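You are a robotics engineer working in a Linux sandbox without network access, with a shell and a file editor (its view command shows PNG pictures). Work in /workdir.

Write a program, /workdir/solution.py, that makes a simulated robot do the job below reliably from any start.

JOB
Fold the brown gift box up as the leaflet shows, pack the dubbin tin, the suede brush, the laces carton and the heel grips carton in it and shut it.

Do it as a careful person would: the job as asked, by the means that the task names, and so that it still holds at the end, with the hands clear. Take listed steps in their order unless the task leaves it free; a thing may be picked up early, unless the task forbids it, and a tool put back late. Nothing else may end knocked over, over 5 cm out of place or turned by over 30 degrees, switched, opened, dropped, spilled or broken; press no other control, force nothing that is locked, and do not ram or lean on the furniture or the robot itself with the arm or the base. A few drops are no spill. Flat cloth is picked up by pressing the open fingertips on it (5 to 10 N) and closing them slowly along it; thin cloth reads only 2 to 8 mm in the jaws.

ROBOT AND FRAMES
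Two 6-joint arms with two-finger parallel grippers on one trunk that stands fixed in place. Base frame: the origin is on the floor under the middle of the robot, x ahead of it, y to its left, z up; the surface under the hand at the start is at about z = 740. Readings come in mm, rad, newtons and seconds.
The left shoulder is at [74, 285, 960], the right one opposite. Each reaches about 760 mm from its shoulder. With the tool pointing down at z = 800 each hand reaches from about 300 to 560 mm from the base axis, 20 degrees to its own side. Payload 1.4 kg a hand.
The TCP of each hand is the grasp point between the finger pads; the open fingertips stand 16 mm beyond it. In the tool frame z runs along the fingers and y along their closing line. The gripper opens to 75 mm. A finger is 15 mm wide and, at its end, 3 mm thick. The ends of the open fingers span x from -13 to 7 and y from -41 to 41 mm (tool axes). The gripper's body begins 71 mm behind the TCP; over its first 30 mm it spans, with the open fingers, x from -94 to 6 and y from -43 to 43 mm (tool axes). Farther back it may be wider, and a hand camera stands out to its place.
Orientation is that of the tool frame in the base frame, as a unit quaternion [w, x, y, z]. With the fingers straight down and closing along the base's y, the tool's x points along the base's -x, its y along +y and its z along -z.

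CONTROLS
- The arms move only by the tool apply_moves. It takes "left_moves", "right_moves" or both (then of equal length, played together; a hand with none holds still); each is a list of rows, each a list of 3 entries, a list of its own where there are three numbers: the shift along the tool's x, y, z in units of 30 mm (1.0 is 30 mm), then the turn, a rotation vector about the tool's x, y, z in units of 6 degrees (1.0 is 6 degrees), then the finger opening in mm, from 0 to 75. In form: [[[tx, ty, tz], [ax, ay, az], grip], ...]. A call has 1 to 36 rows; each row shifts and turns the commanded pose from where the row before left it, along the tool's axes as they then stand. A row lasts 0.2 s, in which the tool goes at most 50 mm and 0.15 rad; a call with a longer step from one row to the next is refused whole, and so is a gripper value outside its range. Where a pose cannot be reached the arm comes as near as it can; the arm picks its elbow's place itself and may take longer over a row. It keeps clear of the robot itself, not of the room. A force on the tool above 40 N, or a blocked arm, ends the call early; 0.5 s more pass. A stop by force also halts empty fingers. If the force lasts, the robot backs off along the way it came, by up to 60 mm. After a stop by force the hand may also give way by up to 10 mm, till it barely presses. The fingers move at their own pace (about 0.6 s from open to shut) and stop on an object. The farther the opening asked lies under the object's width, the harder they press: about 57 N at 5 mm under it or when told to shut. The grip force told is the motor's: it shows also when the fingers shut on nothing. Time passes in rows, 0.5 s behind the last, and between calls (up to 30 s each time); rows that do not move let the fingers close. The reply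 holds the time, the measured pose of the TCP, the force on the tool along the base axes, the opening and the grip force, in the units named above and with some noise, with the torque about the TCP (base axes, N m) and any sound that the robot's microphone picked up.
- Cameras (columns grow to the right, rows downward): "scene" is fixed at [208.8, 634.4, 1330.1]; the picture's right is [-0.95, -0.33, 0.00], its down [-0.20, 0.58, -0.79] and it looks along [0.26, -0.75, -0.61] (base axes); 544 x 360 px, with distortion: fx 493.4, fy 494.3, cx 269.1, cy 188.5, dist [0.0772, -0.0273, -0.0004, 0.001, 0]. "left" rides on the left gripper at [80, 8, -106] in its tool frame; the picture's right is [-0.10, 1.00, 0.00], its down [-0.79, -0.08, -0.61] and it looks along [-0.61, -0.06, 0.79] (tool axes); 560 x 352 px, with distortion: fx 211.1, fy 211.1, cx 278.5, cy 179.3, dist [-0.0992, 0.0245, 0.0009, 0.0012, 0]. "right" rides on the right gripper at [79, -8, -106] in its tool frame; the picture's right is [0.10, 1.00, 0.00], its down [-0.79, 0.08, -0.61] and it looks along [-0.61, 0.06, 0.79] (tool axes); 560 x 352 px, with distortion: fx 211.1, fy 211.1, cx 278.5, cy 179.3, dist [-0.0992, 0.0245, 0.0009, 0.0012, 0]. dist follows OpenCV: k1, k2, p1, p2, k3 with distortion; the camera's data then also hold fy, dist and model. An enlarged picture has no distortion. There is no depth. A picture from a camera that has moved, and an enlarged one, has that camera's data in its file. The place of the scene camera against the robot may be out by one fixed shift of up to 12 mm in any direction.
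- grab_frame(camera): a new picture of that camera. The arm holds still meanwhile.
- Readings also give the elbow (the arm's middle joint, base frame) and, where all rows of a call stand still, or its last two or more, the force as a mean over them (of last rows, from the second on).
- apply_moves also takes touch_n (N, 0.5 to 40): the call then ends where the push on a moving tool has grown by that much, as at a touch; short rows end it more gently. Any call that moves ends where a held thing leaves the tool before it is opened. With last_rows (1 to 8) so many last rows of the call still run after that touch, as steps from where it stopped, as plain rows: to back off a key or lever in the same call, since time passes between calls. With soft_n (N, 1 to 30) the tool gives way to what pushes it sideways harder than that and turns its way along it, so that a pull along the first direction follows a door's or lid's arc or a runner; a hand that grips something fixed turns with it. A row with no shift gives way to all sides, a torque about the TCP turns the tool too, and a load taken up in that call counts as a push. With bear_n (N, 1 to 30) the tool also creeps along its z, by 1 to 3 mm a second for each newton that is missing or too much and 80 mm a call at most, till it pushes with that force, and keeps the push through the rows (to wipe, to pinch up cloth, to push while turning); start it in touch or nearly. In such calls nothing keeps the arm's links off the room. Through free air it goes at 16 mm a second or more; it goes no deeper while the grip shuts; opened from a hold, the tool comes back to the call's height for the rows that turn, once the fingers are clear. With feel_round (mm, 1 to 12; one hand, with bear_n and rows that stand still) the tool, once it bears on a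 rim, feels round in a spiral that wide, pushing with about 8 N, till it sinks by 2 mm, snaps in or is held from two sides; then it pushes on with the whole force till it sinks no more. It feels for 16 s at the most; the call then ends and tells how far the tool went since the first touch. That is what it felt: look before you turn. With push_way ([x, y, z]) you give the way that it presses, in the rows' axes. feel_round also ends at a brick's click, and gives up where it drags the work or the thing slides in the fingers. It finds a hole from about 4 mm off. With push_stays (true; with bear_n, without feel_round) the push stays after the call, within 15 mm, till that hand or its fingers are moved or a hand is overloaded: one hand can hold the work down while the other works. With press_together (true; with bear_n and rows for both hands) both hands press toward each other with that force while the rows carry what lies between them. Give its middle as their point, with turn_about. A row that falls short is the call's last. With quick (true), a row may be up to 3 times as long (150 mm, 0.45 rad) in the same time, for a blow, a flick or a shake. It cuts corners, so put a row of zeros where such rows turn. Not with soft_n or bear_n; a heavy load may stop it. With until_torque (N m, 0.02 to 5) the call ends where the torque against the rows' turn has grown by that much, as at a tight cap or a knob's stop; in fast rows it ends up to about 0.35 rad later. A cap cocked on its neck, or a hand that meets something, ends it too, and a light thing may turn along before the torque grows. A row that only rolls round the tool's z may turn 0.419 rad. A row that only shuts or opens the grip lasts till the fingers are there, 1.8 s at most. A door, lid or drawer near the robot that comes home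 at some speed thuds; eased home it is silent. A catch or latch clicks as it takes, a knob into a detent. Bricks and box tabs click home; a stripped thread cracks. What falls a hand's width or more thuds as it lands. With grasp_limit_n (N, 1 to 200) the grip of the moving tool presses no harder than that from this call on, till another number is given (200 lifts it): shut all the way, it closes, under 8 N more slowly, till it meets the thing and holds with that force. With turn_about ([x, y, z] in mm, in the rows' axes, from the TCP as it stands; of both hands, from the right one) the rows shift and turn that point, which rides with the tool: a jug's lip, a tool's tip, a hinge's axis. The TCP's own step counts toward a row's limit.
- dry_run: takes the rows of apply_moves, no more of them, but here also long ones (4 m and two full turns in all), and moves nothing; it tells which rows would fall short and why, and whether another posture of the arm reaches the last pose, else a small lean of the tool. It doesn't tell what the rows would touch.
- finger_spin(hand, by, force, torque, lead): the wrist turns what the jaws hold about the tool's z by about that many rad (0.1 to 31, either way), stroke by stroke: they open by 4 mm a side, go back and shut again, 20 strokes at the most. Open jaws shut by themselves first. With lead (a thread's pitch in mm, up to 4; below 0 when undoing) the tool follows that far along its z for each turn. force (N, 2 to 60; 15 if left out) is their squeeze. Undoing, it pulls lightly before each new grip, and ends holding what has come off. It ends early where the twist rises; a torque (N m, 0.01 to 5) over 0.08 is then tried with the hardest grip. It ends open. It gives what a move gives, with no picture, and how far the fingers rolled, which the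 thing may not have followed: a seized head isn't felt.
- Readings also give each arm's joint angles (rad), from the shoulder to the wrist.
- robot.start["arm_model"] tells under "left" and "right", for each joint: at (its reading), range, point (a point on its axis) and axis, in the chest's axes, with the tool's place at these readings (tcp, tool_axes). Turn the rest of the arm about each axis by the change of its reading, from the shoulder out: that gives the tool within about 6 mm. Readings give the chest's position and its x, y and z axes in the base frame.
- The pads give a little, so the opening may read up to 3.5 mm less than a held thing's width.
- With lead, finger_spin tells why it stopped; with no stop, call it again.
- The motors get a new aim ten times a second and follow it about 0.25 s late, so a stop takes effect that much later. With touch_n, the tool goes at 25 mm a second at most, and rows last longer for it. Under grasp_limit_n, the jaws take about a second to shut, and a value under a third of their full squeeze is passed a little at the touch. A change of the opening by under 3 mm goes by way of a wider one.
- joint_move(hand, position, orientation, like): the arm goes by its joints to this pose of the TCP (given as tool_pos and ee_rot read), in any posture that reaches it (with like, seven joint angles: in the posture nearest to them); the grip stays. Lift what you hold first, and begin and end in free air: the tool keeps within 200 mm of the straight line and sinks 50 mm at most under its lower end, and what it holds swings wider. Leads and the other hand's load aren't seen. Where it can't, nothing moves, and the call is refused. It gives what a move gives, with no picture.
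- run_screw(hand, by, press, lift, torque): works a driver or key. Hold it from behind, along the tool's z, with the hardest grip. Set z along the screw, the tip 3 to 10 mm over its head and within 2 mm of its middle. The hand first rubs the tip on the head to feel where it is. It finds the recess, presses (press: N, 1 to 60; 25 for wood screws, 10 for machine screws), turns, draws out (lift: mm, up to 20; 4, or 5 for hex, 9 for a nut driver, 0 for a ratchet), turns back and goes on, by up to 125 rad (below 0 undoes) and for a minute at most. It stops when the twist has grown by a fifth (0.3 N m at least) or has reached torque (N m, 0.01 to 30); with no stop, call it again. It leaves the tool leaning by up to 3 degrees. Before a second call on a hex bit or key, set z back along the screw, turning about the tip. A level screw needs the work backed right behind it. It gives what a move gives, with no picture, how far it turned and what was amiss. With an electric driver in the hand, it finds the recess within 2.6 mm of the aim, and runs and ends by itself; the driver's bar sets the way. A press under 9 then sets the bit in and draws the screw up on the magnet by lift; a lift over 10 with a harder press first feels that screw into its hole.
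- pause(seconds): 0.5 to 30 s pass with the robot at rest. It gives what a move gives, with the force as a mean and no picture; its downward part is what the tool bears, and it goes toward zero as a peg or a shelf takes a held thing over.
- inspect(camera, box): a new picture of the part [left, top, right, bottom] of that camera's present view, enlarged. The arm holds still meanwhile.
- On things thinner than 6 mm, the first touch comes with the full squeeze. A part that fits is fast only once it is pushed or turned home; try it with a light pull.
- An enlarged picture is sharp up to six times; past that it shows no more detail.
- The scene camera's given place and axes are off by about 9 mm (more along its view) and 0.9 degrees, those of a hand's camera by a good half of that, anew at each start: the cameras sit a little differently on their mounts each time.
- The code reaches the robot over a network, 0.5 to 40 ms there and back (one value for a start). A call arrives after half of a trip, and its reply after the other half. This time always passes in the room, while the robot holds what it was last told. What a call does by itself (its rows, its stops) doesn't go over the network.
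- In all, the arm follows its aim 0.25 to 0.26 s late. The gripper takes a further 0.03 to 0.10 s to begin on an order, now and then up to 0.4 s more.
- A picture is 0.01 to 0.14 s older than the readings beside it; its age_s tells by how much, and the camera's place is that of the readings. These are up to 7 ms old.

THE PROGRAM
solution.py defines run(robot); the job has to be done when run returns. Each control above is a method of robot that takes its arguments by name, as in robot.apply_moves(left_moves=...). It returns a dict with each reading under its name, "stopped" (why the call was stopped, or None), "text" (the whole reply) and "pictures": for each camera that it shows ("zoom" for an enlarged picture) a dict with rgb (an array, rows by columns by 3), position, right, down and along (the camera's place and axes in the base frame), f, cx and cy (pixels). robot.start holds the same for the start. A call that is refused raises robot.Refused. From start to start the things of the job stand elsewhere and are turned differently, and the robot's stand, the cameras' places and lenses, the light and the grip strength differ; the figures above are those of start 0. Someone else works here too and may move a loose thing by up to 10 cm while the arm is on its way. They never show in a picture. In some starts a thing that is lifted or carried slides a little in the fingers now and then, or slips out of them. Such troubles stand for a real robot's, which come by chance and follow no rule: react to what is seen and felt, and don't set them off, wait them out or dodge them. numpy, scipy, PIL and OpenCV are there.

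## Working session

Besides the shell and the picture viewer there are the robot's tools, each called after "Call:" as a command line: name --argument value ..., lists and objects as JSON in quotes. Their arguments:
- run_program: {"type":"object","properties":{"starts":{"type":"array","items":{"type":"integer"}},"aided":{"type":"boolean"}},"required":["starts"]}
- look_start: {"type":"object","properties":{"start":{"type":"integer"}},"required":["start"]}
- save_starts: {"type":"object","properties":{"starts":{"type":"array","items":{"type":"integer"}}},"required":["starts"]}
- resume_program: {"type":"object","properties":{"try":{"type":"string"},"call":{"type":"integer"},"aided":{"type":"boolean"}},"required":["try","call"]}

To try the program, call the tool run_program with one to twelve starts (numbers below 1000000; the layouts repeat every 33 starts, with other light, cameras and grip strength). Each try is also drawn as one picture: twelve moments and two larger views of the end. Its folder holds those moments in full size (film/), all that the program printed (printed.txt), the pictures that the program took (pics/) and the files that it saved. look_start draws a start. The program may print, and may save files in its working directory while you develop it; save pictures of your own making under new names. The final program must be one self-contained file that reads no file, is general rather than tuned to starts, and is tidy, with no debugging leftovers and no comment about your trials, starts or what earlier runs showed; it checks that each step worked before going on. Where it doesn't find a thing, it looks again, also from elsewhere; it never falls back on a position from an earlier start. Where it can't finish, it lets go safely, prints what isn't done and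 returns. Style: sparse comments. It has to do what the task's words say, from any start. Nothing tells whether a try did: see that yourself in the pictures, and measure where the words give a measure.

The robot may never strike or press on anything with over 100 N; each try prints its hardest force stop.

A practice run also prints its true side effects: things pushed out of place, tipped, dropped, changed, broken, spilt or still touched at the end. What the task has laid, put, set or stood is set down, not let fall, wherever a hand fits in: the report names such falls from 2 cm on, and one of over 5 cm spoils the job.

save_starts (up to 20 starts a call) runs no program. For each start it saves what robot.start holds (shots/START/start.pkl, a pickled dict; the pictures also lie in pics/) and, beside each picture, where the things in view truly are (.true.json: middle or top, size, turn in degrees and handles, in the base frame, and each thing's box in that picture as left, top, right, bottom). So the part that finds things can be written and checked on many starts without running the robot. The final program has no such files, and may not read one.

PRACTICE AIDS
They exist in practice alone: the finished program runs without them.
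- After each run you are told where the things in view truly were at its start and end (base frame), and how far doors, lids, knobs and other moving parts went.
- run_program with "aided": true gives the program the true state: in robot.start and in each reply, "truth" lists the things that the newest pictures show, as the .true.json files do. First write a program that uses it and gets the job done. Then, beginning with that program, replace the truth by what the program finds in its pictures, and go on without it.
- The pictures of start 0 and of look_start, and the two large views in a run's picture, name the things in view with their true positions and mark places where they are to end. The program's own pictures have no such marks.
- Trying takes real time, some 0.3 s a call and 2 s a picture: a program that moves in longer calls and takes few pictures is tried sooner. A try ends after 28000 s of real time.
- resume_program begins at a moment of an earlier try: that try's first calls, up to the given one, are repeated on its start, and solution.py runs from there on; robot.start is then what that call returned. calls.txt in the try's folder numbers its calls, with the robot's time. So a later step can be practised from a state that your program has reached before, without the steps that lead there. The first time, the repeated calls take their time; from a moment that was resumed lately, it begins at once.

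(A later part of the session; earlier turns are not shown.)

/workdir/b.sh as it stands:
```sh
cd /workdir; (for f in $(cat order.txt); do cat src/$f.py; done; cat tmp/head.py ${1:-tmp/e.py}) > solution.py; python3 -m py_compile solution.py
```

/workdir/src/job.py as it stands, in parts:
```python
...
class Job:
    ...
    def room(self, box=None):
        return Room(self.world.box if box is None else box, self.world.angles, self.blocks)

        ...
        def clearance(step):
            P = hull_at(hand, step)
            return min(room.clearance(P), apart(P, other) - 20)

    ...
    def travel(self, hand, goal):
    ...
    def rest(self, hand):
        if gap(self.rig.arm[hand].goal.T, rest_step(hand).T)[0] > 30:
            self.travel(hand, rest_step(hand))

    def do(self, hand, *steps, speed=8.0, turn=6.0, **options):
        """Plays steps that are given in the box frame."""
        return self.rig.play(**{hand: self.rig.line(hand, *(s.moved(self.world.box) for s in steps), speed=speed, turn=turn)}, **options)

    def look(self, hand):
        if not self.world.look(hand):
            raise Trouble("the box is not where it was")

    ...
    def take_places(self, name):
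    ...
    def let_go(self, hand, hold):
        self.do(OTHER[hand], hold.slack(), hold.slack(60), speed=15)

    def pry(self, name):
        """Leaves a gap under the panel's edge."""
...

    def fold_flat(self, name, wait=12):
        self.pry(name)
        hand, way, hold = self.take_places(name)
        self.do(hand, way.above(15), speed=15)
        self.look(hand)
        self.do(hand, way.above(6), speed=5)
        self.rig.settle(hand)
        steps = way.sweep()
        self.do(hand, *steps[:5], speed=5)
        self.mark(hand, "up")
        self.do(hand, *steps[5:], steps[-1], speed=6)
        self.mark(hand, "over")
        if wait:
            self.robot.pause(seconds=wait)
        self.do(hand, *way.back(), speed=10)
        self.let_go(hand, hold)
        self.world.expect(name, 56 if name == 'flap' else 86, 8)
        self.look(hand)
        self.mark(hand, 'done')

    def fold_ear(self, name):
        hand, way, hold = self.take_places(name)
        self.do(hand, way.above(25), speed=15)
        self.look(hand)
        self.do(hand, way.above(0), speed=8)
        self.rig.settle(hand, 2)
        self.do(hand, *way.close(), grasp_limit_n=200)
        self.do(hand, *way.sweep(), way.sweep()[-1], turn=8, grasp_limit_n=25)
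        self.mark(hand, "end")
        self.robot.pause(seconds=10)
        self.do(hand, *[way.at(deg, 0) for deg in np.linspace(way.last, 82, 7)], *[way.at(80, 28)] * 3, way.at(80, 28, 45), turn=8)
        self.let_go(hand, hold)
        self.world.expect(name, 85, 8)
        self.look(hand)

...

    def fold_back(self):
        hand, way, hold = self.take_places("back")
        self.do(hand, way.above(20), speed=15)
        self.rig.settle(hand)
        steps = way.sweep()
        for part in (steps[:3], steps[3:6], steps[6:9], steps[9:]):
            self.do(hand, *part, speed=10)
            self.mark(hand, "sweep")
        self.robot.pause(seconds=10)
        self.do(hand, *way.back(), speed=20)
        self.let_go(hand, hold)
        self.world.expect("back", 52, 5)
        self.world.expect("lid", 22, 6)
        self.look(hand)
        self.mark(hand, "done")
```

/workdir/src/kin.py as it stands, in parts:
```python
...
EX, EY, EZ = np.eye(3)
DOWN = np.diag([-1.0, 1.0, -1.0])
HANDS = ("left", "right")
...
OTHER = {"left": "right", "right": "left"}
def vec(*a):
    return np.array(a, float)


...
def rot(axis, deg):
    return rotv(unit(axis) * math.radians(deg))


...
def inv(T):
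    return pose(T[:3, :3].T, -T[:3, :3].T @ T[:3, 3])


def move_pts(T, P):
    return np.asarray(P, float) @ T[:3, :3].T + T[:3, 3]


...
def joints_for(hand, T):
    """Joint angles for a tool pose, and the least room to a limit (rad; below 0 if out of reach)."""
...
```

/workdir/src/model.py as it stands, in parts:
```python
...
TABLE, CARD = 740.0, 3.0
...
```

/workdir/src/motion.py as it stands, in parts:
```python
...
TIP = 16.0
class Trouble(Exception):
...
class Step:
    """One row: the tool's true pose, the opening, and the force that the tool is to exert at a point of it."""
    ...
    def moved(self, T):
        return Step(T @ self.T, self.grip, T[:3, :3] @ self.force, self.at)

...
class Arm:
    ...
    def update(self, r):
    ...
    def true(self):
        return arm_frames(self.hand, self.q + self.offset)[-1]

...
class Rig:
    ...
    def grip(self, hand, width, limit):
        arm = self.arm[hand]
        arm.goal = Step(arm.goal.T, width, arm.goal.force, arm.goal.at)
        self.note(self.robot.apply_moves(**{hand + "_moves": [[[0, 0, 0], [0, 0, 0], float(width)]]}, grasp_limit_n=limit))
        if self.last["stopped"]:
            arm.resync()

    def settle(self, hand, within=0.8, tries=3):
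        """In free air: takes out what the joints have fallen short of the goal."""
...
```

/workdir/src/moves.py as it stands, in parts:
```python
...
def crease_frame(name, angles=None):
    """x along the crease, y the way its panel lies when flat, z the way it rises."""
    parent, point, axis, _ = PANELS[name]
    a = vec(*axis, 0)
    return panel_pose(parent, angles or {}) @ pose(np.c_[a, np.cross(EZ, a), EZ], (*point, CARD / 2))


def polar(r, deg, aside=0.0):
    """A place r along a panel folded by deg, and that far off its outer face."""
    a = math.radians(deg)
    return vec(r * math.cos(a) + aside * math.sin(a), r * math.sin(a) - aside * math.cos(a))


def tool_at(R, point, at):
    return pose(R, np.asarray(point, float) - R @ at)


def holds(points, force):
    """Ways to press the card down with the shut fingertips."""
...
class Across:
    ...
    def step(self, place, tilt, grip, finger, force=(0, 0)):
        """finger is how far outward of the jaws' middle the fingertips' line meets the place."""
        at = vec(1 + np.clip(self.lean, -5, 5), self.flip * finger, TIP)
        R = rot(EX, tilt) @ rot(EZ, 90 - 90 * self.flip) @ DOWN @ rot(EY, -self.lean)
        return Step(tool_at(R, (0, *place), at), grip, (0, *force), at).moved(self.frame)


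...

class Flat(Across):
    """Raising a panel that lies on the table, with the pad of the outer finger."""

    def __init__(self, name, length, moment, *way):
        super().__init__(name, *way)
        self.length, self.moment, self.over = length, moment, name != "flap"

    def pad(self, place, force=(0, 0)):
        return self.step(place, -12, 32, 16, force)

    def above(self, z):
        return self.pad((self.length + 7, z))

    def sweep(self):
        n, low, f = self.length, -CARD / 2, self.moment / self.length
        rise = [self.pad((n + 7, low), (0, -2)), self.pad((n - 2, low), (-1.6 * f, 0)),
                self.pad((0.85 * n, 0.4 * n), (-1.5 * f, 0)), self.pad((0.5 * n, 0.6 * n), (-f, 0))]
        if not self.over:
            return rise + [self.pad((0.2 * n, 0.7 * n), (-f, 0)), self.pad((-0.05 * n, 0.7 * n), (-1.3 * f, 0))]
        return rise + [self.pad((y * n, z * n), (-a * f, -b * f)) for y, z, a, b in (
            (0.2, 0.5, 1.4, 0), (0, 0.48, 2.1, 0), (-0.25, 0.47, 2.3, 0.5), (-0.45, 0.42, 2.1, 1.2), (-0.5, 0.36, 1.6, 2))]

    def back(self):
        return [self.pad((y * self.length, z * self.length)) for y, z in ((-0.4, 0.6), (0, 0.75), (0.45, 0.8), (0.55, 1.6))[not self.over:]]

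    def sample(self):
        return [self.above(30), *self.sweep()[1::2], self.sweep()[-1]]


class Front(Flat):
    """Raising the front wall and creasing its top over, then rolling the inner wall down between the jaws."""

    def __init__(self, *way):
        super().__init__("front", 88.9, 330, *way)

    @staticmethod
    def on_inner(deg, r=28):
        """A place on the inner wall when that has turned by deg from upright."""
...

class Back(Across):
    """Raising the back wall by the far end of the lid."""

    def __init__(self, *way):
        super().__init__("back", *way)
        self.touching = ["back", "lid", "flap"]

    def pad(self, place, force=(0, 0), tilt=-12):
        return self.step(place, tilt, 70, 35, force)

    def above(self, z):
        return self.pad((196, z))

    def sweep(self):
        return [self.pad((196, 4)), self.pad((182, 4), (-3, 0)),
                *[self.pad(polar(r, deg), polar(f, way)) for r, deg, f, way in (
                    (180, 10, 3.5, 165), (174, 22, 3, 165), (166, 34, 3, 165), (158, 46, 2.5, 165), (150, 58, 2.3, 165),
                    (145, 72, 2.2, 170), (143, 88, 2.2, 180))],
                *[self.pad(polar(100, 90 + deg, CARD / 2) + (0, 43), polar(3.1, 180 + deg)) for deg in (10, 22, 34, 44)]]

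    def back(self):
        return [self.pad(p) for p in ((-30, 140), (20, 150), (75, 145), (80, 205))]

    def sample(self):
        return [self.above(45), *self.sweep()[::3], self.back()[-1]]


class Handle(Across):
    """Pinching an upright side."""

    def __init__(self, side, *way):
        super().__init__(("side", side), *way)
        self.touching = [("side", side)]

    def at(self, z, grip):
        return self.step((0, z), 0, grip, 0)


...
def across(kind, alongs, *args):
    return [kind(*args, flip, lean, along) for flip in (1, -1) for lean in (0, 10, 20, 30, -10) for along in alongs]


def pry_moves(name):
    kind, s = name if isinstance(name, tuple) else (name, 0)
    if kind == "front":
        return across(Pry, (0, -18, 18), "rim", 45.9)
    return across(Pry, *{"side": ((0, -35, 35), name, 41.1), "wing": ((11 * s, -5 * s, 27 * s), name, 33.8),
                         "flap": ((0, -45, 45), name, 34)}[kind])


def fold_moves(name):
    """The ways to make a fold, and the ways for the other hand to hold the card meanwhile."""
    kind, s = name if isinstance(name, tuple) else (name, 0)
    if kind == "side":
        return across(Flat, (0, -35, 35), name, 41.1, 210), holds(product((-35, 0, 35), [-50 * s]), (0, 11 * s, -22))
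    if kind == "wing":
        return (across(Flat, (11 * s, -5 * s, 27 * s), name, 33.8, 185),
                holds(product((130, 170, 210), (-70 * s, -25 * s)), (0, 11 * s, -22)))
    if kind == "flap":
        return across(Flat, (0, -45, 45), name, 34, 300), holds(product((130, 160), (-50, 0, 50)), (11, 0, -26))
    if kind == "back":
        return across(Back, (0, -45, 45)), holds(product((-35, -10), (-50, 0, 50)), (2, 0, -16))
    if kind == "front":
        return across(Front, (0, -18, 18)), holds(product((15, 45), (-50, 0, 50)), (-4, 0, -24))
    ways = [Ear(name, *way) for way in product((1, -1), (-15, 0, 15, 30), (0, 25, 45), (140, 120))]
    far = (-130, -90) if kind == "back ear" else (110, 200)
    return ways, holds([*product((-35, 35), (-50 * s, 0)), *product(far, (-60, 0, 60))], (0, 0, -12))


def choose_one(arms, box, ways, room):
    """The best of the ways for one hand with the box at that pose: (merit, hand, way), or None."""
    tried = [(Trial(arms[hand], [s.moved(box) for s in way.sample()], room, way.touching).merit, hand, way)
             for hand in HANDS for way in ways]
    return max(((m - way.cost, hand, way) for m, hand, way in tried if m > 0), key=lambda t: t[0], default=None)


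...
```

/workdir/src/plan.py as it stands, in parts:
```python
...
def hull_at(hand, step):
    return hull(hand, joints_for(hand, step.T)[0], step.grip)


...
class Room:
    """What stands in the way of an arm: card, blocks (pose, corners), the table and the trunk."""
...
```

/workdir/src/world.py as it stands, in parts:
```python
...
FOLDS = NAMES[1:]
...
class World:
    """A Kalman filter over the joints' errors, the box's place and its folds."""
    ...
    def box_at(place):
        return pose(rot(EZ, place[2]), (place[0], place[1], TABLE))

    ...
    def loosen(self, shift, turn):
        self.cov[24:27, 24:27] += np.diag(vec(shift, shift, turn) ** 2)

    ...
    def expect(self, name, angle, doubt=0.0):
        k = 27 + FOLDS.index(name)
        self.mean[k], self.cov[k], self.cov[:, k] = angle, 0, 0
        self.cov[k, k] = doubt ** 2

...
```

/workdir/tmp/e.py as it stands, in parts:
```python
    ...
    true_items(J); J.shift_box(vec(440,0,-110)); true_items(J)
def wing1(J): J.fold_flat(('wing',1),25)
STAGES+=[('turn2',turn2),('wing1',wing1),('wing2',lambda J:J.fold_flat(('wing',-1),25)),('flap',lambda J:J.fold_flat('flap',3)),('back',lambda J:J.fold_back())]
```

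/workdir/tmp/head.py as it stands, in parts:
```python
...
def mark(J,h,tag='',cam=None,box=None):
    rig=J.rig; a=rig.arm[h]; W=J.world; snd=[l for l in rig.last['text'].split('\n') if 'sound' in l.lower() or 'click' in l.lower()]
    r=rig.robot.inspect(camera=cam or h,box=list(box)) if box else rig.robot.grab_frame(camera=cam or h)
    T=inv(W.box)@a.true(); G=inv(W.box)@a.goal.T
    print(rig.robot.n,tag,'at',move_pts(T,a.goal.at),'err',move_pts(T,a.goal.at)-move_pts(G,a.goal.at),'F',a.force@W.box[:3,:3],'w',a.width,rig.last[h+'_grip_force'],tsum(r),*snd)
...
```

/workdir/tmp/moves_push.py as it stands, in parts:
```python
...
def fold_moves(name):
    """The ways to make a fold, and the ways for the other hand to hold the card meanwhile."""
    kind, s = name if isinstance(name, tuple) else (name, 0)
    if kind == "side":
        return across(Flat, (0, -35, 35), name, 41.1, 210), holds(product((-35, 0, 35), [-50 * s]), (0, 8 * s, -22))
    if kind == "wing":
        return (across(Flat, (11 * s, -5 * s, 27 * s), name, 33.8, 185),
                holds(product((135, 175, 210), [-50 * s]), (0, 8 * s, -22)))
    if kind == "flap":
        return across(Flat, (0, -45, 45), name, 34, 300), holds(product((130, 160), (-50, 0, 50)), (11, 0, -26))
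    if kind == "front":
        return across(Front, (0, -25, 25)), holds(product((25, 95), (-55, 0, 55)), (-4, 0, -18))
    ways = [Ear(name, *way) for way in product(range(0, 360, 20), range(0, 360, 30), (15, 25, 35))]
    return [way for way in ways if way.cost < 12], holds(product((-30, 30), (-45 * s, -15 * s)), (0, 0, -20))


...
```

View /workdir/tmp/m.png

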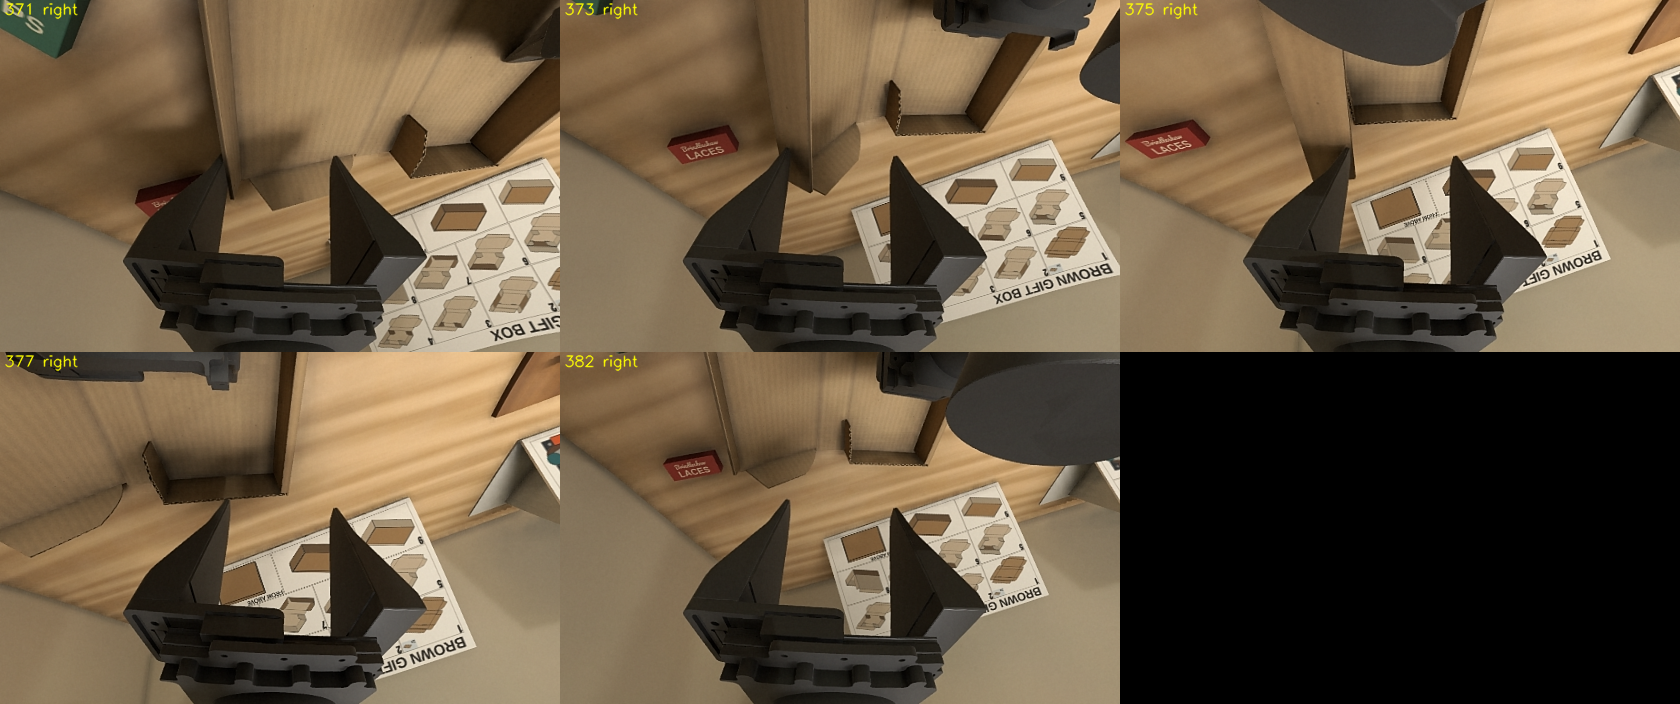

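```bash
cd /workdir; python3 - <<'E'
p='src/moves.py'; s=open(p).read()
a=s.index("class Flat(Across):"); b=s.index("class Front(Flat)")
s=s[:a]+'''class Curl(Across):
    """Creasing a raised panel right over: one fingertip stands on the card, the jaws draw the other across."""

    FOOT = 42

    def __init__(self, name, length, *way):
        super().__init__(name, *way)

    def stand(self, grip, tilt, press, up=0.0):
        return self.step((-self.FOOT, CARD / 2 + up), tilt, grip, -grip / 2, (0, -press))

    def close(self):
        return [self.stand(grip, tilt, 27) for grip, tilt in (
            (70, 2), (64, 3), (58, 5), (52, 7), (47, 10), (43, 13), (39, 16), (35, 18), (31, 19), (27, 19), (23, 19))]

    def sample(self):
        return [self.stand(75, 1, 0, 50), *self.close()[::5]]


class Flat(Across):
    """Raising a panel that lies on the table, with the pad of the outer finger."""

    def __init__(self, name, length, moment, *way):
        super().__init__(name, *way)
        self.length, self.moment = length, moment

    def pad(self, place, force=(0, 0)):
        return self.step(place, -12, 32, 16, force)

    def above(self, z):
        return self.pad((self.length + 7, z))

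    def sweep(self):
        n, low, f = self.length, -CARD / 2, self.moment / self.length
        return [self.pad((n + 7, low), (0, -2)), self.pad((n - 2, low), (-1.6 * f, 0)),
                self.pad((0.85 * n, 0.4 * n), (-1.5 * f, 0)), self.pad((0.55 * n, 0.65 * n), (-f, 0))]

    def further(self, k):
        n, f = self.length, self.moment / self.length
        return self.pad((max(0.4 - 0.15 * k, -0.15) * n, 0.68 * n), (-(0.9 + 0.1 * k) * f, 0))

    def back(self):
        return [self.pad((y * self.length, z * self.length)) for y, z in ((0.2, 0.8), (0.55, 0.9), (0.6, 1.6))]

    def sample(self):
        return [self.above(30), *self.sweep()[1::2], self.further(5)]


'''+s[b:]
a=s.index("class Back(Across):"); b=s.index("class Handle(Across)")
s=s[:a]+'''class Back:
    """Raising the back wall and the lid by a pinched wing."""

    def __init__(self, side, flip, first, last):
        self.side, self.flip, self.first, self.last = side, flip, first, last
        self.touching, self.cost = [("wing", side)], 0.1 * (90 - last + first)

    def at(self, deg, grip, force=0.0, out=0.0):
        lean = self.first + (self.last - self.first) * deg / 100
        R = rot(EX, lean) @ rot(EZ, 90 * self.flip) @ DOWN
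        radial = polar(1, deg + 7)
        point = vec(-98.5 * -self.side, *polar(113, deg, -12))
        T = tool_at(R, point, vec(1, 0, TIP + out))
        return Step(T, grip, force * vec(0, *(0.3 * radial + polar(1, deg + 97)))).moved(crease_frame("back"))

    def above(self, z):
        return self.at(0, 30, 0, z)

    def sweep(self):
        return [self.at(deg, 0, 2.8) for deg in range(5, 101, 5)]

    def sample(self):
        return [self.above(45), *self.sweep()[::6], self.sweep()[-1], self.at(58, 30, 0, 45)]


'''+s[b:]
s=s.replace('''        return across(Back, (0, -45, 45)), holds(product((-35, -10), (-50, 0, 50)), (2, 0, -16))''','''        return ([Back(side, 1, *leans) for side in (1, -1) for leans in ((-35, 45), (-25, 38), (-10, 38))],
                holds(product((-35, -5), (-70, 0, 70)), (1, 0, -16)))''')
s=s.replace("vec(-98.5 * -self.side,","vec(-98.5 * self.side,")
s=s.replace('''def pry_moves(name):
    kind, s = name if isinstance(name, tuple) else (name, 0)
    if kind == "front":
        return across(Pry, (0, -18, 18), "rim", 45.9)
    return across(Pry, *{''','''def pry_moves(name, move=Pry):
    kind, s = name if isinstance(name, tuple) else (name, 0)
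    if kind == "front":
        return across(Pry, (0, -18, 18), "rim", 45.9)
    return across(move, *{''')
s=s.replace("(0, 11 * s, -22)","(0, 8 * s, -22)")
open(p,'w').write(s)
p='src/job.py'; s=open(p).read()
a=s.index("    def fold_flat("); b=s.index("    def fold_ear(")
s=s[:a]+'''    def tip(self, hand, way):
        """Where the working fingertip is, in the crease's frame."""
        arm = self.rig.arm[hand]
        return move_pts(inv(self.world.box @ way.frame) @ arm.true(), arm.goal.at)[1:]

    def fold_flat(self, name):
        self.pry(name)
        hand, way, hold = self.take_places(name)
        self.do(hand, way.above(15), speed=15)
        self.look(hand)
        self.do(hand, way.above(6), speed=5)
        self.rig.settle(hand)
        self.do(hand, *way.sweep(), speed=5)
        for k in range(10):
            self.do(hand, way.further(k))
            print("   tip", self.tip(hand, way))
            if self.tip(hand, way)[0] < -3:
                break
        self.mark(hand, "up")
        self.robot.pause(seconds=3)
        self.do(hand, *way.back(), speed=10)
        self.let_go(hand, hold)
        self.world.expect(name, 55, 8)
        self.look(hand)

    def curl(self, name, wait):
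        W, rig = self.world, self.rig
        best = choose_one(rig.arm, W.box, pry_moves(name, Curl), self.room())
        if best is None:
            raise Trouble(f"no way to reach the {name}")
        _, hand, way = best
        print("curl", name, best[:2], way.flip, way.lean, way.frame[:3, 3])
        self.rest(OTHER[hand])
        self.travel(hand, way.stand(75, 1, 0, 50).moved(W.box))
        self.look(hand)
        self.do(hand, way.stand(75, 1, 0, 38), speed=8)
        rig.settle(hand, 1.5)
        self.do(hand, way.stand(75, 1, 0, 0), way.stand(75, 1, 27), grasp_limit_n=200)
        self.mark(hand, "stand")
        steps = way.close()
        for part in (steps[:5], steps[5:9], steps[9:]):
            self.do(hand, *part, part[-1])
            self.mark(hand, "curl")
        self.robot.pause(seconds=wait)
        self.mark(hand, "held")
        self.do(hand, *[way.stand(g, t, 20) for g, t in ((30, 18), (38, 15), (46, 10), (54, 5), (60, 2))], way.stand(60, 2, 0), way.stand(60, 2, 0, 60), speed=12)
        W.loosen(3, 1.5)
        W.expect(name, 86, 5)
        self.look(hand)
        self.mark(hand, "done")

'''+s[b:]
a=s.index("    def fold_back(")
s=s[:a]+'''    def fold_back(self):
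        hand, way, hold = self.take_places("back")
        self.do(hand, way.above(30), speed=15)
        self.rig.settle(hand, 2)
        self.do(hand, way.above(0))
        self.rig.settle(hand, 2)
        self.rig.grip(hand, 0, 20)
        steps = way.sweep()
        for part in (steps[:6], steps[6:13], steps[13:]):
            self.do(hand, *part, speed=12)
            self.mark(hand, "sweep")
        self.robot.pause(seconds=10)
        self.do(hand, *[way.at(deg, 0) for deg in range(90, 56, -8)], speed=18)
        self.rig.grip(hand, 30, 200)
        self.do(hand, way.at(58, 30, 0, 45), speed=15)
        self.let_go(hand, hold)
        self.world.expect("back", 52, 5)
        self.world.expect("lid", 3, 5)
        self.look(hand)
        self.mark(hand, "done")
'''
open(p,'w').write(s)
p='tmp/e.py'; s=open(p).read()
s=s.replace("def wing1(J): J.fold_flat(('wing',1),25)","def wing1(J): J.fold_flat(('wing',1)); J.curl(('wing',1),25)").replace("lambda J:J.fold_flat(('wing',-1),25))","lambda J:(J.fold_flat(('wing',-1)),J.curl(('wing',-1),25)))").replace("J.fold_flat('flap',3)","J.fold_flat('flap')")
open(p,'w').write(s)
E
cat > tmp/t1.py <<'E'
from lib import *
w=Back(1,1,-35,45)
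for d in (0,50,100):
    s=w.at(d,0,2.8); print(move_pts(s.T,s.at),s.T[:3,0],s.T[:3,2],s.force)
E
./py tmp/t1.py;  ./py tmp/map.py "(-120,-110,-100)" "(420,445)" "(-50,0,50)" "(7,8,9,10)"
```

```text
[181.3  98.5  12.9] [-0.8  0.   0.6] [-0.6  0.  -0.8] [0.5 0.  2.9]
[131.9  98.5  95.9] [-1.   0.  -0.1] [ 0.1  0.  -1. ] [-1.9  0.   2.2]
[ 36.8  98.5 111.4] [-0.7  0.  -0.7] [ 0.7  0.  -0.7] [-2.9  0.  -0. ]
ops: Rs Ls | Rfe Lfe Rbe Lbe | front | Rw Lw flap ; columns y= (-50, 0, 50)
-120 420 .RR.   .RR.   lRR.
-120 445 .RR.   .RR.   lRR.
-110 420 .RR.   .RR.   .RR.
-110 445 LRR.   LRR.   LRR.
-100 420 LRR.   LRR.   LRR.
-100 445 LRR.   LRR.   LRR.
```

```bash
cd /workdir; sed -i 's/Back(side, 1, \*leans)/Back(side, -1, *leans)/' src/moves.py; cat > tmp/t1.py <<'E'
from lib import *
class A(Arm):
    def __init__(s,h): s.hand=h; s.offset=np.zeros(6)
arms={h:A(h) for h in HANDS}
ang={n:88. for n in FOLDS}; ang.update(back=0,lid=0,flap=55)
for pl in ((440,0,-110),(420,-40,-90)):
  B=World.box_at(pl); room=Room(B,ang,[])
  for side in (1,-1):
    for flip in (1,-1):
      for h in HANDS:
        w=Back(side,flip,-25,38)
        print(pl,side,flip,h,[round(math.degrees(arms[h].room(s.moved(B).T))) for s in w.sample()],[round(room.clearance(hull_at(h,s.moved(B)),w.touching)) for s in w.sample()], np.degrees(joints_for(h,w.sample()[1].moved(B).T)[0]))
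E
./py tmp/t1.py;  ./py tmp/map.py "(-120,-110,-100)" "(420,445)" "(-50,0,50)" "(10,)"
```

```text
(440, 0, -110) 1 1 left [-350, -308, -212, -126, -63, -55, -158] [-9, -5, 37, 52, 65, 68, 78] [ 58.3  87.8  13.8  92.4 107.  -49.6]
(440, 0, -110) 1 1 right [12, 7, -2, -15, -107, -132, -13] [42, 27, 90, 75, 59, 58, 99] [ -0.8  38.6 109.8  24.1  69.4 110.6]
(440, 0, -110) 1 -1 left [-263, -222, -142, -77, -40, -37, -103] [12, 22, 55, 57, 68, 67, 85] [ 52.6  84.7  13.8  93.8 108.3 124.6]
(440, 0, -110) 1 -1 right [55, 58, 29, -40, -187, -212, -35] [54, 54, 86, 79, 73, 69, 99] [ 10.4  39.1  99.2  30.2  71.3 -57.7]
(440, 0, -110) -1 1 left [-123, -81, 10, 34, 48, 49, 22] [-64, -56, 44, 72, 68, 66, 77] [ 70.7  87.4  13.8  96.1 103.6 -37.3]
(440, 0, -110) -1 1 right [-6, -12, -25, -37, -46, -47, -35] [18, 16, 44, 72, 68, 65, 77] [ 18.3  12.6 157.   -3.5  73.  130.4]
(440, 0, -110) -1 -1 left [-36, -19, -9, 3, 17, 20, 1] [36, 54, 74, 75, 68, 66, 98] [ 64.7  75.7  29.2  90.9 105.3 136.8]
(440, 0, -110) -1 -1 right [29, 33, 46, 12, -59, -84, 10] [46, 54, 74, 75, 20, 18, 98] [ 33.   13.  142.3   7.   77.  -35. ]
(420, -40, -90) 1 1 left [-504, -446, -301, -151, -20, -1, -194] [11, 17, 48, 55, 66, 66, 82] [ 53.9  88.1  13.8  96.1 102.7 -34.1]
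(420, -40, -90) 1 1 right [32, 32, 21, 5, -64, -81, 0] [42, 27, 90, 75, 57, 53, 99] [-3.6 55.9 75.9 49.7 68.2 86.1]
(420, -40, -90) 1 -1 left [-378, -321, -188, -61, -5, -4, -98] [26, 21, 41, 57, 68, 66, 85] [ 49.9  85.2  13.8  98.1 103.9 142. ]
(420, -40, -90) 1 -1 right [31, 35, 23, -17, -116, -134, -20] [54, 54, 86, 75, 61, 61, 99] [  6.8  51.6  75.7  50.   68.3 -82.6]
(420, -40, -90) -1 1 left [-325, -267, -123, 25, 63, 64, -17] [-45, -41, 35, 75, 68, 66, 93] [ 67.4  87.9  13.8  98.7  98.2 -21.1]
(420, -40, -90) -1 1 right [42, 35, 17, -5, -25, -28, -1] [42, 27, 90, 75, 68, 66, 98] [ -6.3  24.2 136.4  21.9  68.3  83.3]
(420, -40, -90) -1 -1 left [-199, -143, -32, -26, -21, -20, -27] [-34, -28, 81, 75, 68, 66, 98] [ 64.4  84.5  13.8 101.6  99.3 156. ]
(420, -40, -90) -1 -1 right [34, 39, 47, 26, -1, -7, 21] [54, 54, 86, 75, 68, 66, 99] [ 11.9  16.6 136.1  22.6  68.6 -77.3]
ops: Rs Ls | Rfe Lfe Rbe Lbe | front | Rw Lw flap ; columns y= (-50, 0, 50)
-120 420 .   .   .
-120 445 .   .   .
-110 420 .   .   .
-110 445 .   .   .
-100 420 .   .   .
-100 445 .   .   .
```

```bash
cd /workdir && wc -l src/*.py tmp/head.py tmp/e.py
```

```text
  263 src/fit.py
  284 src/job.py
  115 src/kin.py
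   94 src/model.py
  166 src/motion.py
  277 src/moves.py
  104 src/plan.py
   98 src/world.py
   76 tmp/head.py
   26 tmp/e.py
 1503 total
```

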